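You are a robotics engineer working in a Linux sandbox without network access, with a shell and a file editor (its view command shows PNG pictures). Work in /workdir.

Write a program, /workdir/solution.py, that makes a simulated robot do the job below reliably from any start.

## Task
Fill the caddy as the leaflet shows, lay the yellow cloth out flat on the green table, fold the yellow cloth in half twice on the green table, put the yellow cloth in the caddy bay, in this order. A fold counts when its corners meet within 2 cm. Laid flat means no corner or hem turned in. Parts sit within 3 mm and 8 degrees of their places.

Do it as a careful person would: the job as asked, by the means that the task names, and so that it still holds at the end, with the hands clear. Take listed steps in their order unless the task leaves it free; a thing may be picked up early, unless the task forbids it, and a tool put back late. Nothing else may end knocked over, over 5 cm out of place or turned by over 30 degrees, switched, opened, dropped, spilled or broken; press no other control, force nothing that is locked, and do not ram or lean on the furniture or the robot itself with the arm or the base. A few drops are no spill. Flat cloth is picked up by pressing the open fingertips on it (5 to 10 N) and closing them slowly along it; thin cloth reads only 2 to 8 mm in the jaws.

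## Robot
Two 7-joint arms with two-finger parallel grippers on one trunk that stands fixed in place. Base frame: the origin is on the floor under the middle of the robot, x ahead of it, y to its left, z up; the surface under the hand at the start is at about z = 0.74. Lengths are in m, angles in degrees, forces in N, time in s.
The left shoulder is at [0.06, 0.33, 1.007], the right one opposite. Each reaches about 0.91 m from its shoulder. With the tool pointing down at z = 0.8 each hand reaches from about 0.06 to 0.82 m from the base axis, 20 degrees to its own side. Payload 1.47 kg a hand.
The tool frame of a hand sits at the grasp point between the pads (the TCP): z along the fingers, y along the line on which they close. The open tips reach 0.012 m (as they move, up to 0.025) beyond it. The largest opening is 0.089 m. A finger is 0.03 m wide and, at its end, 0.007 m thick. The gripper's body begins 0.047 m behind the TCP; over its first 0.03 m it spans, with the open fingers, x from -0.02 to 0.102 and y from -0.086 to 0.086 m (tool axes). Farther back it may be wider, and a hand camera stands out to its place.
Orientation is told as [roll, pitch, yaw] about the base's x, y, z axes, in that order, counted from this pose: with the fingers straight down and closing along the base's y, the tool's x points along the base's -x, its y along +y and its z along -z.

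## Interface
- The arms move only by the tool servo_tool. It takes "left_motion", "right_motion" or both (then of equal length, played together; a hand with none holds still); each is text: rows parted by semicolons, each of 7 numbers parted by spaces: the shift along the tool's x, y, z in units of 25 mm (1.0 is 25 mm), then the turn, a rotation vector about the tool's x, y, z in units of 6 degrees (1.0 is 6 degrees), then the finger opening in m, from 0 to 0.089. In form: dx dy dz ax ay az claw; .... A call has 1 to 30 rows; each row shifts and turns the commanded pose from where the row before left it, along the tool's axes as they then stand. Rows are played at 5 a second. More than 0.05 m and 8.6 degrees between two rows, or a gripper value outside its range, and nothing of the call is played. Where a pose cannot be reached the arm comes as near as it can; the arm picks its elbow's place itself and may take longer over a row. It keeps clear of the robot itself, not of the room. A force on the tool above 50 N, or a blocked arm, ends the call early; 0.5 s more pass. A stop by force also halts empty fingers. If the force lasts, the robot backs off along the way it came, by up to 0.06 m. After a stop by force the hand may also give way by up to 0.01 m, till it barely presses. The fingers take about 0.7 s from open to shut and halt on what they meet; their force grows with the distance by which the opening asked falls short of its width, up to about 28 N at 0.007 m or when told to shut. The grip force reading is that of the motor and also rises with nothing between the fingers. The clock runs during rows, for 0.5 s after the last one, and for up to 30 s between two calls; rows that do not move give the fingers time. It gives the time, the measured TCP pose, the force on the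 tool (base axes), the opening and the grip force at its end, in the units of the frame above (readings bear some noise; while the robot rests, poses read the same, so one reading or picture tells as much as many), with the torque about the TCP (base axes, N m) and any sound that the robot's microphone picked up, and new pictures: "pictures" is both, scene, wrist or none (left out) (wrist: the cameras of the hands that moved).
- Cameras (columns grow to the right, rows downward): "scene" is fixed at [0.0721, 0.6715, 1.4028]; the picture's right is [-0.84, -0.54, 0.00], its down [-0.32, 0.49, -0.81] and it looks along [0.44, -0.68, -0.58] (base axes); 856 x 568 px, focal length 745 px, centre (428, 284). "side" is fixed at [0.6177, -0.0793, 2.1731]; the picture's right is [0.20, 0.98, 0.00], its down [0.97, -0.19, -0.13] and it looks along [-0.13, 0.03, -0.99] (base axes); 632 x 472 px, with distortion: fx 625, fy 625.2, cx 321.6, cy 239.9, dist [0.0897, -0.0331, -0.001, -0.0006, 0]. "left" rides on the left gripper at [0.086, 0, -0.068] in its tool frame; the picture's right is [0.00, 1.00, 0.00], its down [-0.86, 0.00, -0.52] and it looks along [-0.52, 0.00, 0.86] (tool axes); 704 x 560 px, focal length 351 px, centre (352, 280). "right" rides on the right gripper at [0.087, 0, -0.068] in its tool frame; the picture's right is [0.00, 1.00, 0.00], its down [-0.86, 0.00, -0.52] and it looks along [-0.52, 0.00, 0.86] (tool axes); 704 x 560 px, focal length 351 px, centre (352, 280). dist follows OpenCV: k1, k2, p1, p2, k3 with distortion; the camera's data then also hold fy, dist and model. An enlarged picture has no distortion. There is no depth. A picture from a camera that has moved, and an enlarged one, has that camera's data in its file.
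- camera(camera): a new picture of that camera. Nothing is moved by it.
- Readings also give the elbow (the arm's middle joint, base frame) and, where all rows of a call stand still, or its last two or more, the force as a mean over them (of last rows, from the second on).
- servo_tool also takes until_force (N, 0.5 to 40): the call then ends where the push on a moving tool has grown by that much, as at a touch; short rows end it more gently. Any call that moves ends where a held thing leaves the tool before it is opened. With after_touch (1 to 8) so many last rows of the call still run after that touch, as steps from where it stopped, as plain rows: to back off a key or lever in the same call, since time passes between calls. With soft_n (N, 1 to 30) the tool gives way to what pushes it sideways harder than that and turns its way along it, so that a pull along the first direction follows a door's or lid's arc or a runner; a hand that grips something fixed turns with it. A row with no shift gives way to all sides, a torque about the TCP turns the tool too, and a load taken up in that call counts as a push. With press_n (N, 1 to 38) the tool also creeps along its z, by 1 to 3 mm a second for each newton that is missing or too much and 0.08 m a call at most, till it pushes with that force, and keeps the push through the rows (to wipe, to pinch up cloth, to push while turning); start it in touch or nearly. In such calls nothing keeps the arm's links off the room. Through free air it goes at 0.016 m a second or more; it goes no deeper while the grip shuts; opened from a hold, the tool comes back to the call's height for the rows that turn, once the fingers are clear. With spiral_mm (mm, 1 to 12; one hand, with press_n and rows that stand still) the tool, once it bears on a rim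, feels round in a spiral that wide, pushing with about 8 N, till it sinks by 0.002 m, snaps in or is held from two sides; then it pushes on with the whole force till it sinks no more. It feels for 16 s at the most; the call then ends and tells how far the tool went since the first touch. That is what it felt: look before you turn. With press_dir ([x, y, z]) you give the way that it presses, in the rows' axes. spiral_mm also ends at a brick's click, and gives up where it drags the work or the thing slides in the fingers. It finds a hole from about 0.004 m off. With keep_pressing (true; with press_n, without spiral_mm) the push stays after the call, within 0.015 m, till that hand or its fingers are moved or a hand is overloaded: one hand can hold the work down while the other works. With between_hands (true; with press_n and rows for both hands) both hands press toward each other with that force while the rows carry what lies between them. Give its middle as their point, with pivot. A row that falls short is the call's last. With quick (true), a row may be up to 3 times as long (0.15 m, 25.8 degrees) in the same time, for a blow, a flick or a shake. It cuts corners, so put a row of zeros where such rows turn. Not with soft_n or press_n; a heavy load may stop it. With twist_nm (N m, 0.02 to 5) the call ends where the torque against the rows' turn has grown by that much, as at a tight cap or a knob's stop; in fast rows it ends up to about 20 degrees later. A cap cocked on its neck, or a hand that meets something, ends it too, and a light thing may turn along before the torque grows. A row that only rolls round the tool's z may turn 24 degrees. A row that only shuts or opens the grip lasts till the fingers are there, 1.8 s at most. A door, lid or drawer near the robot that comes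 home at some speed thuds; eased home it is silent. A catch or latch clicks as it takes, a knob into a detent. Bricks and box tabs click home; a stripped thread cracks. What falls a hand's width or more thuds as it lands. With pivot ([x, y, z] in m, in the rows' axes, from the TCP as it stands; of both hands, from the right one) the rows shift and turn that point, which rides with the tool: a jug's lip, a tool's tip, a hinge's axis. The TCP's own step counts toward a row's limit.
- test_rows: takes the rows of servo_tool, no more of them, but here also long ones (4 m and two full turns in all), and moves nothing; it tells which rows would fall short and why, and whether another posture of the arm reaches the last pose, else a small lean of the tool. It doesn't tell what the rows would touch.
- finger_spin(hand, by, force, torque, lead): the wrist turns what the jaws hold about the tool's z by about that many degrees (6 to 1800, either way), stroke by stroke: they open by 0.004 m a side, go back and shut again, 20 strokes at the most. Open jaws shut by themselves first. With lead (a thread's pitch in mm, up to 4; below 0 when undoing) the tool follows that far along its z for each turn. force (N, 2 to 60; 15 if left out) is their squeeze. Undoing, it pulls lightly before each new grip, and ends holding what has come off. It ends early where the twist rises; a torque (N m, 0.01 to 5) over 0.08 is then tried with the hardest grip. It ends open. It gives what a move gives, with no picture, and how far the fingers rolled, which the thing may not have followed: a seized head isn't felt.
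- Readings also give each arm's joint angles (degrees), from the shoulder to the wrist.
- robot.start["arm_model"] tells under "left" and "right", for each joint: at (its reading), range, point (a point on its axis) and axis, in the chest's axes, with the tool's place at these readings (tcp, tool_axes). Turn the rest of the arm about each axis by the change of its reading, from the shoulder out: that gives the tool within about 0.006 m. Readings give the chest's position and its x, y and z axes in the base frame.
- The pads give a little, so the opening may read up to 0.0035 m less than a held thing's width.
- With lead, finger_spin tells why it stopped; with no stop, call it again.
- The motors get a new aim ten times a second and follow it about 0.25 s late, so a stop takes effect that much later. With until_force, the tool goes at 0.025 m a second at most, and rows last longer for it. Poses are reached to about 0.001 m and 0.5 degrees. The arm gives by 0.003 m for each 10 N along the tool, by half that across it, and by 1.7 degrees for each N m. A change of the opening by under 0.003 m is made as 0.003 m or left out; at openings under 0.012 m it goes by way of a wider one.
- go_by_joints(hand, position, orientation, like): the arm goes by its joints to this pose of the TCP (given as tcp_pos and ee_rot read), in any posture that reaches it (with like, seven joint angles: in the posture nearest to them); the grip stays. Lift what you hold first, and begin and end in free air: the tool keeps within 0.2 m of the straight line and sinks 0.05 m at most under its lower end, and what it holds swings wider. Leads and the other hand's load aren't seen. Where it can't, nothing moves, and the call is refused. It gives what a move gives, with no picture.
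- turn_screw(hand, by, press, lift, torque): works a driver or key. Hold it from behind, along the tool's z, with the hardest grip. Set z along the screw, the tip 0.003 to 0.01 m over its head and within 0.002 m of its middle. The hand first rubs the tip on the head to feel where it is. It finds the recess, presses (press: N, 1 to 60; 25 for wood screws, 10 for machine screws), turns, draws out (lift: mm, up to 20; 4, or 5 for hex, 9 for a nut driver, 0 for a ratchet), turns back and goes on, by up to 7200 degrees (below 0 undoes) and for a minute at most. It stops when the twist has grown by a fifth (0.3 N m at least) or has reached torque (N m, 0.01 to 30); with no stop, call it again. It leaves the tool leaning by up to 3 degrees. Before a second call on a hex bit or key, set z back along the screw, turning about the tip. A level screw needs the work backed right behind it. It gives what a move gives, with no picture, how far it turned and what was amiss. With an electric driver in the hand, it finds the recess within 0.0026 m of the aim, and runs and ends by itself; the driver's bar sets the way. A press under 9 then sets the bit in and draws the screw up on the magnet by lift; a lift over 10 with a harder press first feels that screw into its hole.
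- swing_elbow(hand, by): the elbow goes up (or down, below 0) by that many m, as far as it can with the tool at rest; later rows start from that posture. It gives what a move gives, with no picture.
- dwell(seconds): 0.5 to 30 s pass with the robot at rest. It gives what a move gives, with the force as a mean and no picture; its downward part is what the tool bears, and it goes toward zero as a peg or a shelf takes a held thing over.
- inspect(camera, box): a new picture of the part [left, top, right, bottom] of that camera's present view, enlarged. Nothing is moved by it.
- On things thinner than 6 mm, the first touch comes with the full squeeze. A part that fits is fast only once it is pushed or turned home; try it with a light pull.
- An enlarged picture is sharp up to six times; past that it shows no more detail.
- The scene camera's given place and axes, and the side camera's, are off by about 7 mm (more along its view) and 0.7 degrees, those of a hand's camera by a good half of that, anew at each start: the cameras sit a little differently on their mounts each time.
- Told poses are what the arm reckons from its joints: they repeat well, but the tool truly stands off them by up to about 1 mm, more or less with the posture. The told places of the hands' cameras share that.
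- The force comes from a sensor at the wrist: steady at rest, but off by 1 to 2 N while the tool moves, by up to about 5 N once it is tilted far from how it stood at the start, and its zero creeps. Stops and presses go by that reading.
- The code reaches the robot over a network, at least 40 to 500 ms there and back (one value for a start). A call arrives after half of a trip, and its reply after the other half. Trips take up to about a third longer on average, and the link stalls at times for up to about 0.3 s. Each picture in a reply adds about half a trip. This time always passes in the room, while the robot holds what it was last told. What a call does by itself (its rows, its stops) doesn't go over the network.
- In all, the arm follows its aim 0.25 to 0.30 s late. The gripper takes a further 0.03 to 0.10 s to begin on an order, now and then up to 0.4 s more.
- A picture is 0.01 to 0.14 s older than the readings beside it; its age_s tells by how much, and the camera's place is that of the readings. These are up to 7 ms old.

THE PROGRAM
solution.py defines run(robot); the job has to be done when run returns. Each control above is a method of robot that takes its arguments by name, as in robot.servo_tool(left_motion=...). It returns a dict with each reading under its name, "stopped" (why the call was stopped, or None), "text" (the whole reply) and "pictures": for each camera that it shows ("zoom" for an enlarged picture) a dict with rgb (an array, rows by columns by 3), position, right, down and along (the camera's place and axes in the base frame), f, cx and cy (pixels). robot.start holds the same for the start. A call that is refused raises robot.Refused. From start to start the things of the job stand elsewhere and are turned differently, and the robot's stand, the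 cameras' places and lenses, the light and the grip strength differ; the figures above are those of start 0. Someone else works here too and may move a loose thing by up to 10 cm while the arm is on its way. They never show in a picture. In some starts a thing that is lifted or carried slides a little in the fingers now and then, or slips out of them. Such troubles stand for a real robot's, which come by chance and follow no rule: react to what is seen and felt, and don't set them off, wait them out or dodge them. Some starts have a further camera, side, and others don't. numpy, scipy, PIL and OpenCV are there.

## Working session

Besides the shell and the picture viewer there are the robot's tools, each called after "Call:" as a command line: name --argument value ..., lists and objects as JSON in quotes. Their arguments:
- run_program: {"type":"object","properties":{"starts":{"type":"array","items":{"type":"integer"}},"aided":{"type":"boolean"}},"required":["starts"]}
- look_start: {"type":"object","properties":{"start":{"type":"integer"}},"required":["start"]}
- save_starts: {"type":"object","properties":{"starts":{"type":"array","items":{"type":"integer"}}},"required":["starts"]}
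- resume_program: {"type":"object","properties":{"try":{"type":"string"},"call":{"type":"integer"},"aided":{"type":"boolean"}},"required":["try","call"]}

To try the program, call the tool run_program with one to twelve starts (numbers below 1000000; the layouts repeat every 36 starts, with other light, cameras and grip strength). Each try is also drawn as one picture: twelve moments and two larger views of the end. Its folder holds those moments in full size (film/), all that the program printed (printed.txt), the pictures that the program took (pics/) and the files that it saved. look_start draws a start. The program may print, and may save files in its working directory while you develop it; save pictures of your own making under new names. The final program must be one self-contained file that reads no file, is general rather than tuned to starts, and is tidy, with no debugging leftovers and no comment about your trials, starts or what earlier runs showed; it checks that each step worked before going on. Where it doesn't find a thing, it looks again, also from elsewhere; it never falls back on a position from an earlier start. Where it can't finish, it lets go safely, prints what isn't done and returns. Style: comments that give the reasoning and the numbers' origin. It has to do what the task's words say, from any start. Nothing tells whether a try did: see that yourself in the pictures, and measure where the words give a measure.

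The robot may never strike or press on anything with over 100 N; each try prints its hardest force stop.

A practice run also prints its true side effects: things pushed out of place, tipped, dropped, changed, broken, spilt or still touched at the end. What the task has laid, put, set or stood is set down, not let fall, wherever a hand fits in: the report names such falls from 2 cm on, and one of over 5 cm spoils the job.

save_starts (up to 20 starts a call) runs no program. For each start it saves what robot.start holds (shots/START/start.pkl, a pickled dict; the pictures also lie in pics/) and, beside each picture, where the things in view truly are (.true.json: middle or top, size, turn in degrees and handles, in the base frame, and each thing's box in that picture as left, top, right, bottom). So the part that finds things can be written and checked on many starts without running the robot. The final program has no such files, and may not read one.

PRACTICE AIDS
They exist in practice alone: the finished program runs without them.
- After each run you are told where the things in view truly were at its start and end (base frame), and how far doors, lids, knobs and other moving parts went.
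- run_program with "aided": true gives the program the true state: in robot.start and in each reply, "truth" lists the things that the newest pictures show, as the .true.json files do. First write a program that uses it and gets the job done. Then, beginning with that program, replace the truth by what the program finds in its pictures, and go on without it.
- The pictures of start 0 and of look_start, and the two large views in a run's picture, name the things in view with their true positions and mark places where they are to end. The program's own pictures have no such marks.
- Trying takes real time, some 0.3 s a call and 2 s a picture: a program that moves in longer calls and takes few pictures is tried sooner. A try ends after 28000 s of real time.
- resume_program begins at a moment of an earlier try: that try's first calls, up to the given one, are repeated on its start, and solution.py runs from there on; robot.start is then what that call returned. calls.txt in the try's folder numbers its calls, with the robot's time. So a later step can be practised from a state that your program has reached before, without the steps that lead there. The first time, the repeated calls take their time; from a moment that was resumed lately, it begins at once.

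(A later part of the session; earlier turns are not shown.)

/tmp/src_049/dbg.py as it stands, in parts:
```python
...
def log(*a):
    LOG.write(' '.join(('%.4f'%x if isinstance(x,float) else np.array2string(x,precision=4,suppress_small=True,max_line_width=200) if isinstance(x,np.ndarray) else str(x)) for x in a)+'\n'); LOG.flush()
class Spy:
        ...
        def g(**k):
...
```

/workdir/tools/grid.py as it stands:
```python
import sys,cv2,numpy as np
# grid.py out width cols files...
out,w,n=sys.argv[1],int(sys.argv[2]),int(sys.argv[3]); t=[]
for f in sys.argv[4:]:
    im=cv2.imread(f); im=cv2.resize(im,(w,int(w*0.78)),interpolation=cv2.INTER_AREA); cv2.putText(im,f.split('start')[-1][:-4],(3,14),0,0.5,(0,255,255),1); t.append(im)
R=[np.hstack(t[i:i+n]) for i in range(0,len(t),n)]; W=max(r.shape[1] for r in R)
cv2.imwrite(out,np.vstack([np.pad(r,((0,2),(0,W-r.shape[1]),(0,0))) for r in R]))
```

Call:
run_program --starts '[1,5,21,25,29,31,14,16,18,20,22,32]' --aided true

```text
start 1: the program ran to its end; ended at 760 s after 434 calls; force stops 0; side effects: shine cloth is still touched; picture: runs/050_start1/film.png
truly, at the start (base frame, m): black cream jar middle [0.573, -0.269, 0.765], turned -172.0 degrees; brown cream jar middle [0.263, -0.174, 0.765], turned 69.0 degrees; red cream jar middle [0.678, -0.154, 0.765], turned 44.0 degrees; round dauber middle [0.604, -0.112, 0.775], turned 142.0 degrees; small cleaner bottle middle [0.417, -0.19, 0.796], turned -79.0 degrees; proofing spray can middle [0.48, -0.108, 0.801], turned 58.0 degrees; suede rubber pack middle [0.312, -0.285, 0.77], turned -115.0 degrees; lace pack middle [0.336, -0.128, 0.776], turned -49.0 degrees; yellow cloth middle [0.51, 0.366, 0.76], its own corners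 [[0.557, 0.44, 0.741], [0.567, 0.345, 0.741], [0.588, 0.327, 0.741], [0.411, 0.407, 0.741]], 21% lying open; green table top [0.57, 0.23, 0.74], turned -90.0 degrees; caddy bay top [0.373, 0.09, 0.746], turned -90.0 degrees; wooden caddy middle [0.43, 0.09, 0.758], turned -90.0 degrees; leaflet middle [0.763, 0.126, 0.873], turned -92.0 degrees
truly, at the end (base frame, m): black cream jar middle [0.573, -0.269, 0.765], turned -172.0 degrees; brown cream jar middle [0.263, -0.174, 0.765], turned 69.0 degrees; red cream jar middle [0.678, -0.154, 0.765], turned 44.0 degrees; round dauber middle [0.604, -0.112, 0.775], turned 142.0 degrees; small cleaner bottle middle [0.417, -0.19, 0.796], turned -79.0 degrees; proofing spray can middle [0.48, -0.108, 0.801], turned 58.0 degrees; suede rubber pack middle [0.312, -0.285, 0.77], turned -115.0 degrees; lace pack middle [0.336, -0.128, 0.776], turned -49.0 degrees; yellow cloth middle [0.407, 0.444, 0.75], its own corners [[0.392, 0.541, 0.751], [0.383, 0.535, 0.752], [0.481, 0.515, 0.741], [0.404, 0.267, 0.756]], 35% lying open; green table top [0.57, 0.23, 0.74], turned -90.0 degrees; caddy bay top [0.373, 0.09, 0.746], turned -90.0 degrees; wooden caddy middle [0.43, 0.09, 0.758], turned -90.0 degrees; leaflet middle [0.763, 0.126, 0.873], turned -92.0 degrees
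V1 21 34 43 65 75 65 82 s84 82 s85 73 79 s85 s86 77 s78 34 time

start 5: the program ran to its end; ended at 762 s after 404 calls; force stops 0; side effects: shine cloth is still touched; picture: runs/050_start5/film.png
truly, at the start (base frame, m): black cream jar middle [0.695, -0.332, 0.765], turned 79.0 degrees; brown cream jar middle [0.456, -0.431, 0.765], turned -20.0 degrees; red cream jar middle [0.603, -0.27, 0.765], turned 91.0 degrees; round dauber middle [0.542, -0.231, 0.775], turned -157.0 degrees; small cleaner bottle middle [0.643, -0.436, 0.796], turned 141.0 degrees; proofing spray can middle [0.514, -0.35, 0.801], turned 164.0 degrees; suede rubber pack middle [0.742, -0.225, 0.77], turned -158.0 degrees; lace pack middle [0.552, -0.413, 0.776], turned 95.0 degrees; yellow cloth middle [0.675, 0.236, 0.763], its own corners [[0.73, 0.307, 0.746], [0.732, 0.189, 0.741], [0.727, 0.159, 0.741], [0.584, 0.315, 0.749]], 22% lying open; green table top [0.72, 0.08, 0.74], turned -90.0 degrees; caddy bay top [0.522, -0.06, 0.746], turned -90.0 degrees; wooden caddy middle [0.58, -0.06, 0.758], turned -90.0 degrees
truly, at the end (base frame, m): black cream jar middle [0.695, -0.332, 0.765], turned 79.0 degrees; brown cream jar middle [0.456, -0.431, 0.765], turned -20.0 degrees; red cream jar middle [0.603, -0.27, 0.765], turned 91.0 degrees; round dauber middle [0.542, -0.231, 0.775], turned -157.0 degrees; small cleaner bottle middle [0.643, -0.436, 0.796], turned 141.0 degrees; proofing spray can middle [0.514, -0.35, 0.801], turned 164.0 degrees; suede rubber pack middle [0.742, -0.225, 0.77], turned -158.0 degrees; lace pack middle [0.552, -0.413, 0.776], turned 95.0 degrees; yellow cloth middle [0.581, 0.54, 0.749], its own corners [[0.644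, 0.611, 0.741], [0.642, 0.612, 0.742], [0.641, 0.608, 0.79], [0.626, 0.594, 0.789]], 25% lying open; green table top [0.72, 0.08, 0.74], turned -90.0 degrees; caddy bay top [0.522, -0.06, 0.746], turned -90.0 degrees
V1 22 42 52 97 s98 i98 F1 2/3 (1) w2.7 F2 24 (24) M0 t1.2 !! of the second fold do not meet 29 39 71 98 s99 i99 F1 4/13 (12) w2.7 time

start 21: the program ran to its end; ended at 402 s after 240 calls; force stops 0; side effects: none; picture: runs/050_start21/film.png
truly, at the start (base frame, m): black cream jar middle [0.358, -0.338, 0.765], turned -125.0 degrees; brown cream jar middle [0.554, -0.384, 0.765], turned -12.0 degrees; red cream jar middle [0.296, -0.463, 0.765], turned -158.0 degrees; round dauber middle [0.753, -0.36, 0.775], turned -110.0 degrees; small cleaner bottle middle [0.613, -0.528, 0.796], turned -141.0 degrees; proofing spray can middle [0.368, -0.494, 0.801], turned 60.0 degrees; suede rubber pack middle [0.566, -0.459, 0.77], turned 71.0 degrees; lace pack middle [0.652, -0.326, 0.776], turned 139.0 degrees; yellow cloth middle [0.539, 0.158, 0.762], its own corners [[0.617, 0.197, 0.756], [0.583, 0.12, 0.742], [0.593, 0.088, 0.741], [0.436, 0.241, 0.751]], 21% lying open; green table top [0.62, -0.02, 0.74], turned -90.0 degrees; caddy bay top [0.422, -0.16, 0.746], turned -90.0 degrees; wooden caddy middle [0.48, -0.16, 0.758], turned -90.0 degrees; leaflet middle [0.785, -0.07, 0.873], turned -95.0 degrees
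truly, at the end (base frame, m): black cream jar middle [0.358, -0.338, 0.765], turned -125.0 degrees; brown cream jar middle [0.554, -0.384, 0.765], turned -12.0 degrees; red cream jar middle [0.296, -0.463, 0.765], turned -158.0 degrees; round dauber middle [0.753, -0.36, 0.775], turned -110.0 degrees; small cleaner bottle middle [0.613, -0.528, 0.796], turned -141.0 degrees; proofing spray can middle [0.368, -0.494, 0.801], turned 60.0 degrees; suede rubber pack middle [0.566, -0.459, 0.77], turned 71.0 degrees; lace pack middle [0.652, -0.326, 0.776], turned 139.0 degrees; yellow cloth middle [0.429, -0.162, 0.75], its own corners [[0.498, -0.224, 0.759], [0.495, -0.235, 0.748], [0.501, -0.221, 0.756], [0.499, -0.233, 0.757]], 26% lying open; green table top [0.62, -0.02, 0.74], turned -90.0 degrees; caddy bay top [0.422, -0.16, 0.746], turned -90.0 degrees; wooden caddy middle [0.48, -0.16, 0.758], turned -90.0 degrees; leaflet middle [0.785, -0.07, 0.873], turned -95.0 degrees
V1 21 47 96 s97 i97 F1 4/5 (4) w2.8 F2 16 (16) M7 t0.4 w4.4 BAY 23 (12) M8 t-0.7 [] DONE 394
BAY 17 (15)

start 25: the program ran to its end; ended at 761 s after 432 calls; force stops 0; side effects: none; picture: runs/050_start25/film.png
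truly, at the start (base frame, m): black cream jar middle [0.727, -0.51, 0.765], turned 16.0 degrees; brown cream jar middle [0.617, -0.406, 0.765], turned 116.0 degrees; red cream jar middle [0.607, -0.326, 0.765], turned -100.0 degrees; round dauber middle [0.414, -0.382, 0.775], turned 128.0 degrees; small cleaner bottle middle [0.488, -0.472, 0.796], turned 127.0 degrees; proofing spray can middle [0.556, -0.546, 0.801], turned 95.0 degrees; suede rubber pack middle [0.688, -0.432, 0.77], turned 101.0 degrees; lace pack middle [0.532, -0.37, 0.776], turned 120.0 degrees; yellow cloth middle [0.595, 0.113, 0.761], its own corners [[0.657, 0.166, 0.747], [0.644, 0.09, 0.741], [0.65, 0.064, 0.762], [0.488, 0.176, 0.741]], 21% lying open; green table top [0.72, -0.02, 0.74], turned -90.0 degrees; caddy bay top [0.522, -0.16, 0.746], turned -90.0 degrees; wooden caddy middle [0.58, -0.16, 0.758], turned -90.0 degrees
truly, at the end (base frame, m): black cream jar middle [0.727, -0.51, 0.765], turned 16.0 degrees; brown cream jar middle [0.617, -0.406, 0.765], turned 116.0 degrees; red cream jar middle [0.607, -0.326, 0.765], turned -100.0 degrees; round dauber middle [0.414, -0.382, 0.775], turned 128.0 degrees; small cleaner bottle middle [0.488, -0.472, 0.796], turned 127.0 degrees; proofing spray can middle [0.556, -0.546, 0.801], turned 95.0 degrees; suede rubber pack middle [0.688, -0.432, 0.77], turned 101.0 degrees; lace pack middle [0.532, -0.37, 0.776], turned 120.0 degrees; yellow cloth middle [0.625, 0.22, 0.745], its own corners [[0.691, 0.341, 0.756], [0.719, 0.302, 0.741], [0.705, 0.049, 0.747], [0.474, 0.182, 0.751]], 60% lying open; green table top [0.72, -0.02, 0.74], turned -90.0 degrees; caddy bay top [0.522, -0.16, 0.746], turned -90.0 degrees; wooden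 caddy middle [0.58, -0.16, 0.758], turned -90.0 degrees; leaflet middle [0.875, -0.11, 0.873], turned -85.0 degrees
V1 21 41 45 84 s96 s96 i97 F1 5/13 (10) w2.7 F2 18 (18) M10 t-0.2 w5.3 BAY 17 (16) M14 t0.6 !! ers have come apart in the bay 26 48 57 48 64 time

start 29: the program ran to its end; ended at 761 s after 420 calls; force stops 0; side effects: shine cloth is still touched; picture: runs/050_start29/film.png
truly, at the start (base frame, m): black cream jar middle [0.779, -0.397, 0.765], turned 149.0 degrees; brown cream jar middle [0.521, -0.452, 0.765], turned -72.0 degrees; red cream jar middle [0.554, -0.534, 0.765], turned 7.0 degrees; round dauber middle [0.598, -0.386, 0.775], turned 52.0 degrees; small cleaner bottle middle [0.576, -0.606, 0.796], turned 82.0 degrees; proofing spray can middle [0.756, -0.494, 0.801], turned -158.0 degrees; suede rubber pack middle [0.425, -0.405, 0.77], turned 76.0 degrees; lace pack middle [0.358, -0.479, 0.776], turned 53.0 degrees; yellow cloth middle [0.538, 0.152, 0.761], its own corners [[0.639, 0.181, 0.761], [0.58, 0.102, 0.743], [0.574, 0.086, 0.741], [0.479, 0.257, 0.741]], 23% lying open; green table top [0.67, -0.07, 0.74], turned -90.0 degrees; caddy bay top [0.472, -0.21, 0.746], turned -90.0 degrees; wooden caddy middle [0.53, -0.21, 0.758], turned -90.0 degrees; leaflet middle [0.819, -0.128, 0.873], turned -89.0 degrees
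truly, at the end (base frame, m): black cream jar middle [0.779, -0.397, 0.765], turned 149.0 degrees; brown cream jar middle [0.521, -0.452, 0.765], turned -72.0 degrees; red cream jar middle [0.554, -0.534, 0.765], turned 7.0 degrees; round dauber middle [0.598, -0.386, 0.775], turned 52.0 degrees; small cleaner bottle middle [0.576, -0.606, 0.796], turned 82.0 degrees; proofing spray can middle [0.756, -0.494, 0.801], turned -158.0 degrees; suede rubber pack middle [0.425, -0.405, 0.77], turned 76.0 degrees; lace pack middle [0.358, -0.479, 0.776], turned 53.0 degrees; yellow cloth middle [0.474, -0.211, 0.75], its own corners [[0.543, -0.281, 0.748], [0.531, -0.269, 0.746], [0.536, -0.276, 0.75], [0.539, -0.282, 0.748]], 25% lying open; green table top [0.67, -0.07, 0.74], turned -90.0 degrees; caddy bay top [0.472, -0.21, 0.746], turned -90.0 degrees; wooden caddy middle [0.53, -0.21, 0.758], turned -90.0 degrees; leaflet middle [0.819, -0.128, 0.873], turned -89.0 degrees
V1 23 34 38 52 56 62 75 93 s95 s96 s99 i97 F1 2/8 (6) w2.7 F2 25 (14) M0 t-0.5 w4.7 BAY 28 (6) time

start 31: the program ran to its end; ended at 760 s after 431 calls; force stops 0; side effects: none; picture: runs/050_start31/film.png
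truly, at the start (base frame, m): black cream jar middle [0.489, -0.364, 0.765], turned 157.0 degrees; brown cream jar middle [0.685, -0.467, 0.765], turned 156.0 degrees; red cream jar middle [0.732, -0.383, 0.765], turned 140.0 degrees; round dauber middle [0.459, -0.245, 0.775], turned -96.0 degrees; small cleaner bottle middle [0.721, -0.265, 0.796], turned -28.0 degrees; proofing spray can middle [0.621, -0.278, 0.801], turned 85.0 degrees; suede rubber pack middle [0.476, -0.304, 0.77], turned 164.0 degrees; lace pack middle [0.911, -0.292, 0.776], turned 176.0 degrees; yellow cloth middle [0.697, 0.337, 0.76], its own corners [[0.737, 0.412, 0.742], [0.731, 0.325, 0.741], [0.757, 0.302, 0.745], [0.569, 0.365, 0.741]], 20% lying open; green table top [0.77, 0.08, 0.74], turned -90.0 degrees; caddy bay top [0.572, -0.06, 0.746], turned -90.0 degrees; wooden caddy middle [0.63, -0.06, 0.758], turned -90.0 degrees
truly, at the end (base frame, m): black cream jar middle [0.489, -0.364, 0.765], turned 157.0 degrees; brown cream jar middle [0.685, -0.467, 0.765], turned 156.0 degrees; red cream jar middle [0.732, -0.383, 0.765], turned 140.0 degrees; round dauber middle [0.459, -0.245, 0.775], turned -96.0 degrees; small cleaner bottle middle [0.721, -0.265, 0.796], turned -28.0 degrees; proofing spray can middle [0.621, -0.278, 0.801], turned 85.0 degrees; suede rubber pack middle [0.476, -0.304, 0.77], turned 164.0 degrees; lace pack middle [0.911, -0.292, 0.776], turned 176.0 degrees; yellow cloth middle [0.597, 0.249, 0.742], its own corners [[0.432, 0.376, 0.746], [0.478, 0.088, 0.753], [0.764, 0.134, 0.753], [0.727, 0.406, 0.747]], 95% lying open; green table top [0.77, 0.08, 0.74], turned -90.0 degrees; caddy bay top [0.576, -0.09, 0.746], turned -82.0 degrees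; wooden caddy middle [0.633, -0.082, 0.758], turned -82.0 degrees
V1 20 44 71 84 s94 s96 i97 F1 2/5 (4) w2.8 F2 20 (19) M9 t0.9 !! of the second fold do not meet 28 65 80 s82 89 s90 s93 time

start 14: the program ran to its end; ended at 355 s after 219 calls; force stops 0; side effects: none; picture: runs/050_start14/film.png
truly, at the start (base frame, m): black cream jar middle [0.661, -0.271, 0.765], turned -38.0 degrees; brown cream jar middle [0.631, -0.355, 0.765], turned -106.0 degrees; red cream jar middle [0.378, -0.352, 0.765], turned 23.0 degrees; round dauber middle [0.471, -0.246, 0.775], turned -168.0 degrees; small cleaner bottle middle [0.373, -0.243, 0.796], turned -170.0 degrees; proofing spray can middle [0.726, -0.138, 0.801], turned -99.0 degrees; suede rubber pack middle [0.566, -0.211, 0.77], turned 170.0 degrees; lace pack middle [0.468, -0.309, 0.776], turned -11.0 degrees; yellow cloth middle [0.538, 0.337, 0.759], its own corners [[0.616, 0.367, 0.744], [0.564, 0.304, 0.741], [0.577, 0.262, 0.744], [0.477, 0.453, 0.741]], 21% lying open; green table top [0.67, 0.13, 0.74], turned -90.0 degrees; caddy bay top [0.472, -0.01, 0.746], turned -90.0 degrees; wooden caddy middle [0.53, -0.01, 0.758], turned -90.0 degrees
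truly, at the end (base frame, m): black cream jar middle [0.661, -0.271, 0.765], turned -38.0 degrees; brown cream jar middle [0.631, -0.355, 0.765], turned -106.0 degrees; red cream jar middle [0.378, -0.352, 0.765], turned 23.0 degrees; round dauber middle [0.471, -0.246, 0.775], turned -168.0 degrees; small cleaner bottle middle [0.373, -0.243, 0.796], turned -170.0 degrees; proofing spray can middle [0.726, -0.138, 0.801], turned -99.0 degrees; suede rubber pack middle [0.566, -0.211, 0.77], turned 170.0 degrees; lace pack middle [0.468, -0.309, 0.776], turned -11.0 degrees; yellow cloth middle [0.479, 0.003, 0.75], its own corners [[0.54, -0.07, 0.747], [0.544, -0.063, 0.75], [0.542, -0.077, 0.751], [0.544, -0.064, 0.753]], 26% lying open; green table top [0.67, 0.13, 0.74], turned -90.0 degrees; caddy bay top [0.473, -0.01, 0.746], turned -90.0 degrees; wooden caddy middle [0.53, -0.01, 0.758], turned -90.0 degrees; leaflet middle [0.87, -0.028, 0.873], turned -90.0 degrees
V0 21 45 100 i99 F1 3/6 (4) w2.8 F2 18 (18) M7 t0.1 w4.8 BAY 14 (14) M10 t0.0 [] DONE 348
BAY 14 (14)

start 16: the program ran to its end; ended at 762 s after 402 calls; force stops 0; side effects: none; picture: runs/050_start16/film.png
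truly, at the start (base frame, m): black cream jar middle [0.62, -0.311, 0.765], turned 138.0 degrees; brown cream jar middle [0.313, -0.379, 0.765], turned -138.0 degrees; red cream jar middle [0.526, -0.342, 0.765], turned 27.0 degrees; round dauber middle [0.496, -0.411, 0.775], turned 161.0 degrees; small cleaner bottle middle [0.62, -0.107, 0.796], turned -67.0 degrees; proofing spray can middle [0.348, -0.241, 0.801], turned -41.0 degrees; suede rubber pack middle [0.577, -0.187, 0.77], turned -162.0 degrees; lace pack middle [0.463, -0.207, 0.776], turned -102.0 degrees; yellow cloth middle [0.432, 0.283, 0.761], its own corners [[0.475, 0.357, 0.751], [0.493, 0.262, 0.741], [0.501, 0.239, 0.754], [0.307, 0.302, 0.741]], 22% lying open; green table top [0.57, 0.13, 0.74], turned -90.0 degrees; caddy bay top [0.372, -0.01, 0.746], turned -90.0 degrees; wooden caddy middle [0.43, -0.01, 0.758], turned -90.0 degrees; leaflet middle [0.762, -0.034, 0.873], turned -90.0 degrees
truly, at the end (base frame, m): black cream jar middle [0.62, -0.311, 0.765], turned 138.0 degrees; brown cream jar middle [0.313, -0.379, 0.765], turned -138.0 degrees; red cream jar middle [0.526, -0.342, 0.765], turned 27.0 degrees; round dauber middle [0.496, -0.411, 0.775], turned 161.0 degrees; small cleaner bottle middle [0.62, -0.107, 0.796], turned -67.0 degrees; proofing spray can middle [0.348, -0.241, 0.801], turned -41.0 degrees; suede rubber pack middle [0.577, -0.187, 0.77], turned -162.0 degrees; lace pack middle [0.463, -0.207, 0.776], turned -102.0 degrees; yellow cloth middle [0.449, 0.314, 0.742], its own corners [[0.307, 0.165, 0.741], [0.304, 0.447, 0.747], [0.595, 0.464, 0.741], [0.592, 0.172, 0.753]], 97% lying open; green table top [0.57, 0.13, 0.74], turned -90.0 degrees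; caddy bay top [0.372, -0.01, 0.746], turned -90.0 degrees; wooden caddy middle [0.43, -0.01, 0.758], turned -90.0 degrees
V0 22 41 52 55 75 90 s94 s97 i97 F1 4/6 (6) w2.9 F2 19 (17) M0 t0.8 !! of the second fold do not meet 28 58 72 89 time

start 18: the program ran to its end; ended at 762 s after 377 calls; force stops 0; side effects: shine cloth is still touched; picture: runs/050_start18/film.png
truly, at the start (base frame, m): black cream jar middle [0.702, -0.314, 0.765], turned -52.0 degrees; brown cream jar middle [0.448, -0.282, 0.765], turned -150.0 degrees; red cream jar middle [0.782, -0.307, 0.765], turned -115.0 degrees; round dauber middle [0.542, -0.376, 0.775], turned 40.0 degrees; small cleaner bottle middle [0.52, -0.282, 0.796], turned 10.0 degrees; proofing spray can middle [0.713, -0.434, 0.801], turned -7.0 degrees; suede rubber pack middle [0.634, -0.413, 0.77], turned 62.0 degrees; lace pack middle [0.581, -0.524, 0.776], turned -21.0 degrees; yellow cloth middle [0.629, 0.224, 0.759], its own corners [[0.699, 0.254, 0.765], [0.668, 0.183, 0.741], [0.684, 0.146, 0.741], [0.577, 0.329, 0.741]], 22% lying open; green table top [0.72, 0.03, 0.74], turned -90.0 degrees; caddy bay top [0.522, -0.11, 0.746], turned -90.0 degrees; wooden caddy middle [0.58, -0.11, 0.758], turned -90.0 degrees
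truly, at the end (base frame, m): black cream jar middle [0.702, -0.314, 0.765], turned -52.0 degrees; brown cream jar middle [0.448, -0.282, 0.765], turned -150.0 degrees; red cream jar middle [0.782, -0.307, 0.765], turned -115.0 degrees; round dauber middle [0.542, -0.376, 0.775], turned 40.0 degrees; small cleaner bottle middle [0.52, -0.282, 0.796], turned 10.0 degrees; proofing spray can middle [0.713, -0.434, 0.801], turned -7.0 degrees; suede rubber pack middle [0.634, -0.413, 0.77], turned 62.0 degrees; lace pack middle [0.581, -0.524, 0.776], turned -21.0 degrees; yellow cloth middle [0.582, 0.208, 0.746], its own corners [[0.457, 0.056, 0.744], [0.449, 0.35, 0.747], [0.708, 0.36, 0.742], [0.716, 0.065, 0.741]], 88% lying open; green table top [0.72, 0.03, 0.74], turned -90.0 degrees; caddy bay top [0.522, -0.11, 0.746], turned -90.0 degrees; wooden caddy middle [0.58, -0.11, 0.758], turned -90.0 degrees; leaflet middle [0.928, -0.138, 0.873], turned -92.0 degrees
V0 22 31 37 37 38 36 41 48 ! the cloth is not in the  37 44 73 70 96 s98 i97 time

start 20: the program ran to its end; ended at 556 s after 306 calls; force stops 0; side effects: none; picture: runs/050_start20/film.png
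truly, at the start (base frame, m): black cream jar middle [0.56, -0.352, 0.765], turned -9.0 degrees; brown cream jar middle [0.556, -0.503, 0.765], turned 106.0 degrees; red cream jar middle [0.459, -0.334, 0.765], turned -16.0 degrees; round dauber middle [0.417, -0.494, 0.775], turned 24.0 degrees; small cleaner bottle middle [0.706, -0.422, 0.796], turned -146.0 degrees; proofing spray can middle [0.489, -0.421, 0.801], turned 152.0 degrees; suede rubber pack middle [0.37, -0.326, 0.77], turned 30.0 degrees; lace pack middle [0.67, -0.355, 0.776], turned 176.0 degrees; yellow cloth middle [0.597, 0.209, 0.762], its own corners [[0.669, 0.246, 0.745], [0.637, 0.163, 0.742], [0.64, 0.132, 0.741], [0.518, 0.297, 0.763]], 20% lying open; green table top [0.67, -0.02, 0.74], turned -90.0 degrees; caddy bay top [0.472, -0.16, 0.746], turned -90.0 degrees; wooden caddy middle [0.53, -0.16, 0.758], turned -90.0 degrees
truly, at the end (base frame, m): black cream jar middle [0.56, -0.352, 0.765], turned -9.0 degrees; brown cream jar middle [0.556, -0.503, 0.765], turned 106.0 degrees; red cream jar middle [0.459, -0.334, 0.765], turned -16.0 degrees; round dauber middle [0.417, -0.494, 0.775], turned 24.0 degrees; small cleaner bottle middle [0.706, -0.422, 0.796], turned -146.0 degrees; proofing spray can middle [0.489, -0.421, 0.801], turned 152.0 degrees; suede rubber pack middle [0.37, -0.326, 0.77], turned 30.0 degrees; lace pack middle [0.67, -0.355, 0.776], turned 176.0 degrees; yellow cloth middle [0.471, -0.161, 0.75], its own corners [[0.542, -0.225, 0.762], [0.541, -0.229, 0.759], [0.543, -0.225, 0.748], [0.542, -0.226, 0.747]], 26% lying open; green table top [0.67, -0.02, 0.74], turned -90.0 degrees; caddy bay top [0.472, -0.16, 0.746], turned -90.0 degrees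; wooden caddy middle [0.53, -0.16, 0.758], turned -90.0 degrees; leaflet middle [0.886, -0.109, 0.873], turned -87.0 degrees
V0 20 50 44 ! the cloth is not in the  52 66 98 s97 i98 F1 2/5 (5) w2.9 F2 19 (11) M0 t-0.1 w4.5 BAY 17 (1) M7 t-0.9 [] DONE 549
BAY 15 (1)

start 22: the program ran to its end; ended at 761 s after 378 calls; force stops 0; side effects: shine cloth is still touched; picture: runs/050_start22/film.png
truly, at the start (base frame, m): black cream jar middle [0.585, -0.49, 0.765], turned -153.0 degrees; brown cream jar middle [0.725, -0.497, 0.765], turned 105.0 degrees; red cream jar middle [0.623, -0.572, 0.765], turned -126.0 degrees; round dauber middle [0.512, -0.527, 0.775], turned -57.0 degrees; small cleaner bottle middle [0.662, -0.658, 0.796], turned -3.0 degrees; proofing spray can middle [0.822, -0.448, 0.801], turned -92.0 degrees; suede rubber pack middle [0.603, -0.695, 0.77], turned -98.0 degrees; lace pack middle [0.547, -0.618, 0.776], turned 26.0 degrees; yellow cloth middle [0.606, 0.038, 0.762], its own corners [[0.681, 0.099, 0.759], [0.646, -0.002, 0.741], [0.658, -0.017, 0.748], [0.503, 0.117, 0.741]], 21% lying open; green table top [0.77, -0.17, 0.74], turned -90.0 degrees; caddy bay top [0.572, -0.31, 0.746], turned -90.0 degrees; wooden caddy middle [0.63, -0.31, 0.758], turned -90.0 degrees
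truly, at the end (base frame, m): black cream jar middle [0.585, -0.49, 0.765], turned -153.0 degrees; brown cream jar middle [0.725, -0.497, 0.765], turned 105.0 degrees; red cream jar middle [0.623, -0.572, 0.765], turned -126.0 degrees; round dauber middle [0.512, -0.527, 0.775], turned -57.0 degrees; small cleaner bottle middle [0.662, -0.658, 0.796], turned -3.0 degrees; proofing spray can middle [0.822, -0.448, 0.801], turned -92.0 degrees; suede rubber pack middle [0.603, -0.695, 0.77], turned -98.0 degrees; lace pack middle [0.547, -0.618, 0.776], turned 26.0 degrees; yellow cloth middle [0.616, 0.008, 0.742], its own corners [[0.729, 0.154, 0.745], [0.484, 0.148, 0.755], [0.473, -0.14, 0.745], [0.736, -0.112, 0.766]], 94% lying open; green table top [0.77, -0.17, 0.74], turned -90.0 degrees; caddy bay top [0.572, -0.31, 0.746], turned -90.0 degrees; wooden caddy middle [0.63, -0.31, 0.758], turned -90.0 degrees; leaflet middle [0.972, -0.332, 0.873], turned -86.0 degrees
V0 21 42 69 100 i99 F1 2/6 (3) w2.8 F2 20 (16) M0 t0.5 w5.9 BAY 16 (6) !! the cloth is out of reach 26 24 25 23 36 47 91 time

start 32: the program ran to its end; ended at 761 s after 434 calls; force stops 0; side effects: shine cloth is still touched; picture: runs/050_start32/film.png
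truly, at the start (base frame, m): black cream jar middle [0.839, -0.334, 0.765], turned 25.0 degrees; brown cream jar middle [0.637, -0.324, 0.765], turned -114.0 degrees; red cream jar middle [0.483, -0.365, 0.765], turned 21.0 degrees; round dauber middle [0.665, -0.235, 0.775], turned 143.0 degrees; small cleaner bottle middle [0.58, -0.211, 0.796], turned 49.0 degrees; proofing spray can middle [0.748, -0.24, 0.801], turned -146.0 degrees; suede rubber pack middle [0.672, -0.407, 0.77], turned -102.0 degrees; lace pack middle [0.5, -0.267, 0.776], turned -67.0 degrees; yellow cloth middle [0.625, 0.32, 0.759], its own corners [[0.703, 0.343, 0.759], [0.649, 0.287, 0.741], [0.668, 0.262, 0.741], [0.555, 0.417, 0.741]], 21% lying open; green table top [0.77, 0.13, 0.74], turned -90.0 degrees; caddy bay top [0.572, -0.01, 0.746], turned -90.0 degrees; wooden caddy middle [0.63, -0.01, 0.758], turned -90.0 degrees
truly, at the end (base frame, m): black cream jar middle [0.839, -0.334, 0.765], turned 25.0 degrees; brown cream jar middle [0.637, -0.324, 0.765], turned -114.0 degrees; red cream jar middle [0.483, -0.365, 0.765], turned 21.0 degrees; round dauber middle [0.665, -0.235, 0.775], turned 143.0 degrees; small cleaner bottle middle [0.587, -0.236, 0.796], turned 42.0 degrees; proofing spray can middle [0.748, -0.24, 0.801], turned -146.0 degrees; suede rubber pack middle [0.672, -0.407, 0.77], turned -102.0 degrees; lace pack middle [0.5, -0.267, 0.776], turned -67.0 degrees; yellow cloth middle [0.588, -0.09, 0.751], its own corners [[0.663, -0.136, 0.767], [0.661, -0.128, 0.747], [0.667, -0.13, 0.774], [0.669, -0.129, 0.773]], 26% lying open; green table top [0.77, 0.13, 0.74], turned -90.0 degrees; caddy bay top [0.591, -0.09, 0.746], turned -75.0 degrees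; wooden caddy middle [0.647, -0.076, 0.758], turned -75.0 degrees; leaflet middle [0.95, -0.04, 0.873], turned -91.0 degrees
V0 21 51 65 83 s88 s91 s94 s95 83 s97 96 s98 i99 F1 10/16 (15) w2.7 F2 18 (17) M0 t-0.3 w4.8 BAY 28 (6) time
```

```bash
cd /workdir; ls runs | tail -13 | tr '\n' ' '; cat > tools/f2an.py <<'EOF'
import sys,glob,numpy as np
P=lambda l:np.array(eval(l[l.index('[['):l.index(']]')+2])); f=lambda p:str((1000*p).round().astype(int)).replace('  ',' ').replace('[ ','[')
for run in sys.argv[1:]:
  for d in sorted(glob.glob('/workdir/runs/%s_start*'%run)):
    L=open(d+'/log.txt').read().split('\n'); tag=None
    for i,l in enumerate(L):
        if l.startswith('STATE F1'): tag='F1'; c1=P(l)
        if l.startswith('STATE F2') and tag=='F1':
            tag='F2'; c=P(l); s=P([m for m in L[:i] if m.startswith('  C shut')][-1]); la=P([m for m in L[:i] if m.startswith('  C laid')][-1])
            o=np.argsort(s[:,0]); held,rest=o[:2],o[2:]
            A,B=held[np.argsort(-c1[held,2])]; C,D=rest[np.argsort(-c1[rest,2])]; m=c[[C,D]].mean(0)*(1,1,0)+(0,0,.74)
            print(d.split('_start')[1],open(d+'/printed.txt').read()[:2],'F1 B-A',f(c1[B]-c1[A]),'D-C',f(c1[D]-c1[C]),'laid z',f(la[[A,B],2]-.74),'F2 A',f(c[A]-m),'B',f(c[B]-m),'C',f(c[C]-m))
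        if l.startswith('STATE BAY') and tag=='F2':
            c=P(l); m=c[[C,D]].mean(0)*(1,1,0)+(0,0,.746); g=lambda k:f((c[k]-m)[[1,0,2]]*(-1,1,1))
            print('      BAY A',g(A),'B',g(B),'C',g(C),'D',g(D))
EOF
python3 tools/f2an.py 050
```

```text
049_start6 050_start1 050_start14 050_start16 050_start18 050_start20 050_start21 050_start22 050_start25 050_start29 050_start31 050_start32 050_start5 14 V0 F1 B-A [1 2 -2] D-C [1 4 -5] laid z [31 32] F2 A [17 -1 3] B [9 -3 7] C [-1 0 3]
      BAY A [10 0 6] B [-2 1 7] C [-4 2 4] D [4 -2 1]
      BAY A [10 0 5] B [-3 2 7] C [-4 2 4] D [4 -2 1]
16 V0 F1 B-A [-1 -6 -2] D-C [-1 -4 -1] laid z [31 32] F2 A [16 1 6] B [15 1 11] C [2 0 2]
20 V0 F1 B-A [0 -5 -2] D-C [1 -2 -1] laid z [31 33] F2 A [13 -3 13] B [11 -2 16] C [1 0 2]
      BAY A [4 -2 15] B [-1 -1 18] C [-1 0 3] D [1 0 1]
      BAY A [4 -1 13] B [-1 0 16] C [-1 1 2] D [1 0 1]
21 V1 F1 B-A [1 4 -2] D-C [2 3 -2] laid z [51 48] F2 A [15 1 7] B [9 -1 10] C [-1 0 4]
      BAY A [4 0 21] B [-4 -1 23] C [-8 1 18] D [8 -1 3]
      BAY A [5 1 11] B [-4 0 13] C [-7 3 10] D [7 -3 2]
22 V0 F1 B-A [3 0 -5] D-C [2 1 -1] laid z [35 32] F2 A [20 -2 2] B [14 -7 15] C [0 1 2]
      BAY A [13 -4 8] B [2 -7 16] C [-2 2 4] D [2 -1 1]
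25 V1 F1 B-A [2 4 -2] D-C [3 10 -7] laid z [42 40] F2 A [15 2 1] B [5 1 7] C [-3 1 3]
      BAY A [10 1 9] B [-7 3 13] C [-5 3 8] D [5 -2 4]
29 V1 F1 B-A [-1 -6 -5] D-C [0 -2 -1] laid z [45 54] F2 A [11 -2 7] B [11 -7 22] C [1 0 3]
      BAY A [4 -1 16] B [1 -8 28] C [5 3 14] D [-5 -4 1]
31 V1 F1 B-A [4 0 -3] D-C [1 0 -2] laid z [50 44] F2 A [18 3 7] B [8 -1 12] C [-1 0 3]
32 V0 F1 B-A [3 -9 -1] D-C [-13 -7 -6] laid z [31 39] F2 A [11 5 7] B [12 1 8] C [5 -7 2]
      BAY A [-3 7 27] B [-2 5 28] C [4 1 21] D [-4 -1 1]
5 V1 F1 B-A [-1 0 -2] D-C [1 1 -3] laid z [46 44] F2 A [24 -4 1] B [18 -1 1] C [0 -1 3]
```

```bash
cd /workdir; python3 tools/grid.py v/a.jpg 310 5 runs/050_start1/d*.jpg; ls runs/050_start1/d*.jpg | wc -l; grep -E "LAID|TROUBLE|STRETCH" runs/050_start1/log.txt | sed 's/array//g; s/np\.//g' | cut -c1-130
```

```text
17
   STRETCH 0.2245 0.3155
   LAID [0.0025, 0.0043] [([0.10000046, 0.2999997 ]), ([17.11784487, 22.39269068])] [True_, False_] 0.2300 0.3050
   STRETCH 0.2091 0.2354
   LAID [0.0037, 0.0028] [([-0.29947245,  0.10156851]), ([15.4153753 , 18.36734552])] [True_, True_] 0.2050 0.3150
   STRETCH 0.1855 0.2278
   LAID [0.0028, 0.0031] [([0.09999985, 0.00017453]), ([15.21021543, 18.46710455])] [True_, True_] 0.2050 0.3150
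   STRETCH 0.1807 0.2083
   LAID [0.0019, 0.0031] [([ 0.00767944, -4.3999933 ]), ([15.27327037, 18.51128228])] [False_, True_] 0.2050 0.3150
   STRETCH 0.1994 0.2122
   LAID [0.0065, 0.0028] [([-0.18824804, -3.40066401]), ([17.26198598, 22.26494273])] [True_, False_] 0.2300 0.3050
   STRETCH 0.1995 0.2100
   LAID [0.0028, 0.0031] [([-0.00750491, -4.29999345]), ([17.34176912, 22.10811289])] [False_, True_] 0.2300 0.3050
   STRETCH 0.2241 0.2510
   LAID [0.0031, 0.0028] [([-0.20034795,  0.09930085]), ([15.4105276 , 18.65928306])] [True_, True_] 0.2050 0.3150
   STRETCH 0.2128 0.2125
   LAID [0.0031, 0.0037] [([-0.49483288, -3.10078964]), ([17.24225044, 22.60055535])] [True_, True_] 0.2300 0.3050
   STRETCH 0.1749 0.1998
   LAID [0.0025, 0.0015] [([-0.14753467, -8.99934171]), ([17.02967311, 22.30614546])] [True_, True_] 0.2300 0.3050
```

View /workdir/v/a.jpg

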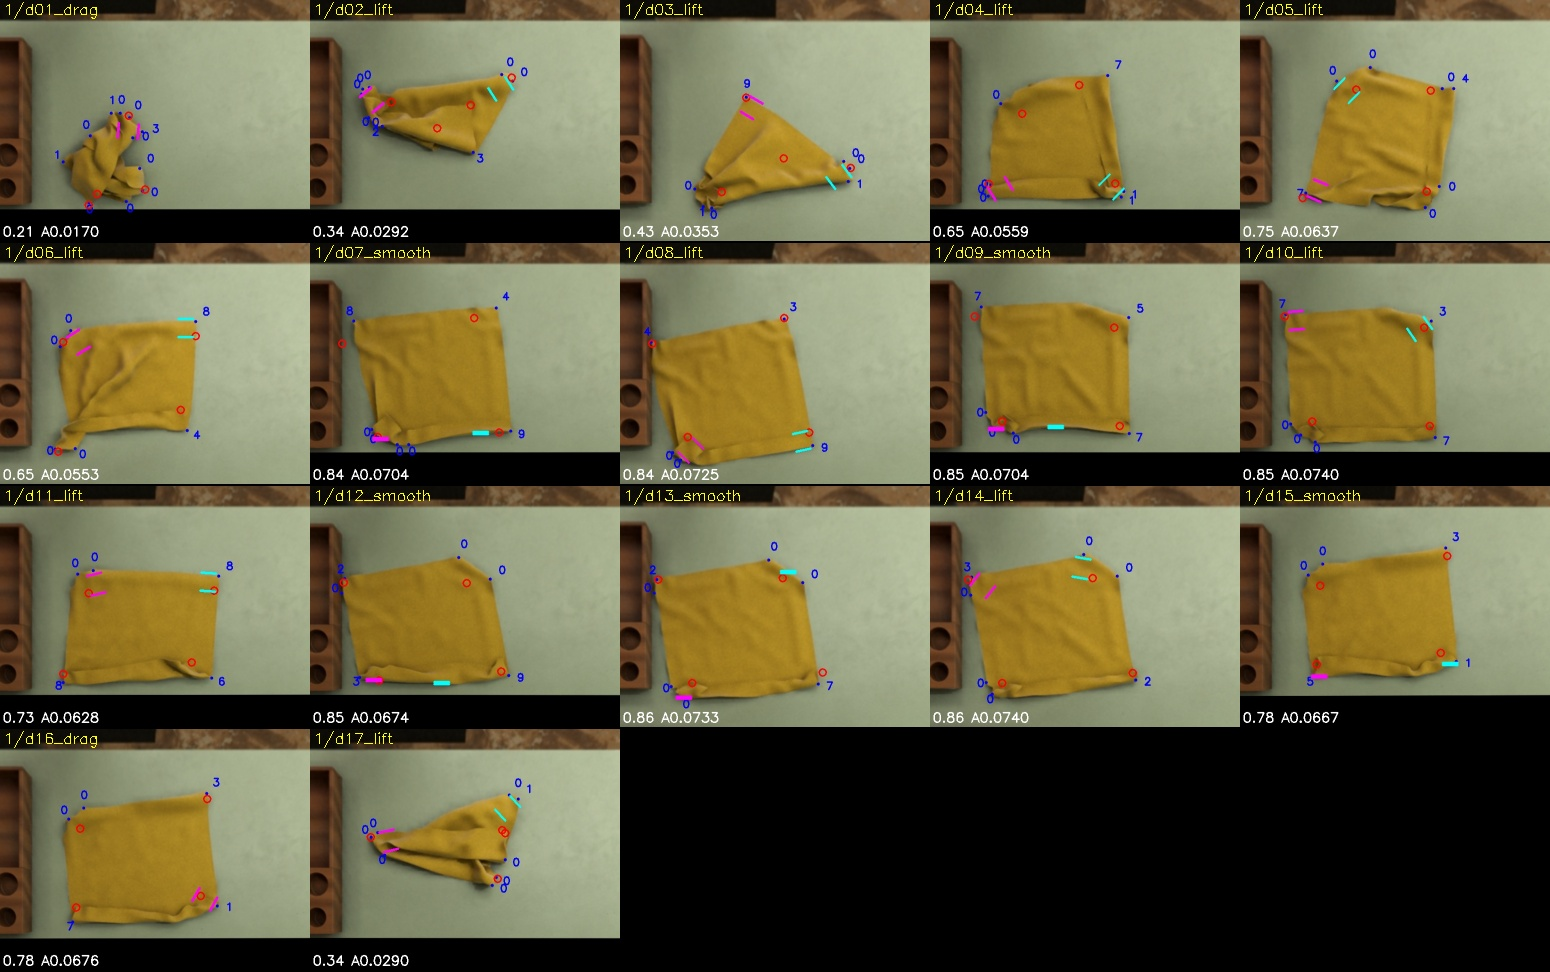

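```bash
cd /workdir; rm -rf /tmp/src_050; cp -r src /tmp/src_050; sed -n 1,48p src/40_parts.py; grep -n "def \|^class " src/40_parts.py src/30_caddy.py; grep -n "log(\|print(\|SPY" src/[1-4]*.py | cut -c1-80; grep -h "^DONE" runs/013_start*/log.txt | sed -E 's/DONE ([a-z ]+) ([0-9.]+) .*/\2 \1/' | sort -n | head -8
```

```text
# ---------------------------------------------------------------- the parts

class Part:
    """A part's model, measured in enlarged pictures. It stands on its foot, which has the
    given half size (one number is a radius). The piece in its own colour is given as rings
    (height, radius) or is the whole box. The fingers grip it at one of these widths, their
    tips going so far below its top (the deepest bite first); its hole is so deep."""

    def __init__(self, height, half, widths, bites, depth, rings=None):
        self.height, self.half, self.widths, self.bites, self.depth = height, half, widths, bites, depth
        self.box = rings is None
        if self.box:
            self.shape = np.array([(x * half[0], y * half[1], z) for x in (-1, 1) for y in (-1, 1) for z in (0, height)])
        else:
            self.shape = np.vstack([lifted(rim((r,), 24)[0], z) for z, r in rings])


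LID = ((0.032, 0.0205), (0.049, 0.0205), (0.050, 0.0195))
PARTS = {
    "spray can": Part(0.122, (0.019,), (0.038,), (0.054, 0.048), 0.026, ((0.093, 0.018), (0.119, 0.018), (0.122, 0.016))),
    "cleaner bottle": Part(0.112, (0.017,), (0.034,), (0.058, 0.050), 0.026, ((0.092, 0.0105), (0.110, 0.0105), (0.112, 0.0085))),
    "lace pack": Part(0.072, (0.011, 0.022), (0.022, 0.044), (0.034, 0.026, 0.018), 0.026),
    "suede pack": Part(0.060, (0.013, 0.019), (0.026, 0.038), (0.026, 0.020, 0.014), 0.026),
    "red jar": Part(0.050, (0.0205,), (0.041,), (0.024, 0.018), 0.020, LID),
    "brown jar": Part(0.050, (0.0205,), (0.041,), (0.024, 0.018), 0.020, LID),
    "black jar": Part(0.050, (0.0205,), (0.041,), (0.024, 0.018), 0.020, LID),
    "dauber": Part(0.070, (0.0145,), (0.022,), (0.030, 0.022, 0.016), 0.020,
                   ((0.016, 0.0145), (0.030, 0.0145), (0.064, 0.011), (0.068, 0.009), (0.070, 0.005))),
}
# The leaflet's steps 2 to 5. Within a step the order is free; the hole farthest from the
# right shoulder comes first, so that the hand need not lean over a filled one.
STEPS = (("cleaner bottle", "spray can"), ("suede pack", "lace pack"), ("black jar", "brown jar", "red jar"), ("dauber",))


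class Spot:
    """Where a part stands: the middle of its foot, and its turn."""

    def __init__(self, xy, angle=0.0, z=TABLE):
        self.xy, self.angle, self.z = np.array(xy[:2], float), float(angle), float(z)

    def world(self, points):
        return lifted(self.xy + turned(points[:, :2], self.angle), self.z + points[:, 2])


# The share of its outline that agrees with a picture's edges is over 0.65 for a part seen from
# close by, and mostly over 0.45 from afar; other things of its colour come up to 0.57.
src/40_parts.py:5:class Part:
src/40_parts.py:11:    def __init__(self, height, half, widths, bites, depth, rings=None):
src/40_parts.py:37:class Spot:
src/40_parts.py:40:    def __init__(self, xy, angle=0.0, z=TABLE):
src/40_parts.py:43:    def world(self, points):
src/40_parts.py:53:def patches(mask, least=40):
src/40_parts.py:62:def fit_patch(view, outline, shape_at, guesses):
src/40_parts.py:68:    def misses(values):
src/40_parts.py:78:def fit_edges(view, mask, shape_at, values, reaches):
src/40_parts.py:94:        def points_at(v):
src/40_parts.py:108:        def misses(v):
src/40_parts.py:111:        def even(v):
src/40_parts.py:120:def has_colour(view, name, spot):
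src/40_parts.py:129:def refit(view, name, spot, reaches=(0.004, 0.002)):
src/40_parts.py:139:def sightings(view, name, allowed):
src/40_parts.py:162:def find_leaflet(views, caddy):
src/40_parts.py:165:    def border(inset):
src/40_parts.py:186:def table_edges(view, caddy):
src/30_caddy.py:26:def turned(points, angle):
src/30_caddy.py:31:def lifted(points, z):
src/30_caddy.py:36:def rim(half, count=32):
src/30_caddy.py:47:class Caddy:
src/30_caddy.py:48:    def __init__(self, xy, angle, top=CADDY_TOP):
src/30_caddy.py:51:    def world(self, points):
src/30_caddy.py:54:    def local(self, points):
src/30_caddy.py:57:    def hole(self, name):
src/30_caddy.py:60:    def in_bay(self, points):
src/30_caddy.py:65:def find_caddy(view, empty=True):
src/30_caddy.py:90:def caddy_edges(view, image, caddy, names, reach):
src/30_caddy.py:119:def fit_caddy(views, caddy, names, reaches, doubt=1.0, mount=None, apparent=None):
src/30_caddy.py:132:    def apply(values):
src/30_caddy.py:138:    def misses(values):
src/30_caddy.py:145:    def residuals(values):
src/40_parts.py:101:        change = np.linalg.norm(gaussian_filter1d(np.log(np.
0.48 black jar
0.50 dauber
0.55 suede pack
0.57 suede pack
0.58 dauber
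0.58 dauber
0.63 suede pack
0.65 brown jar
```

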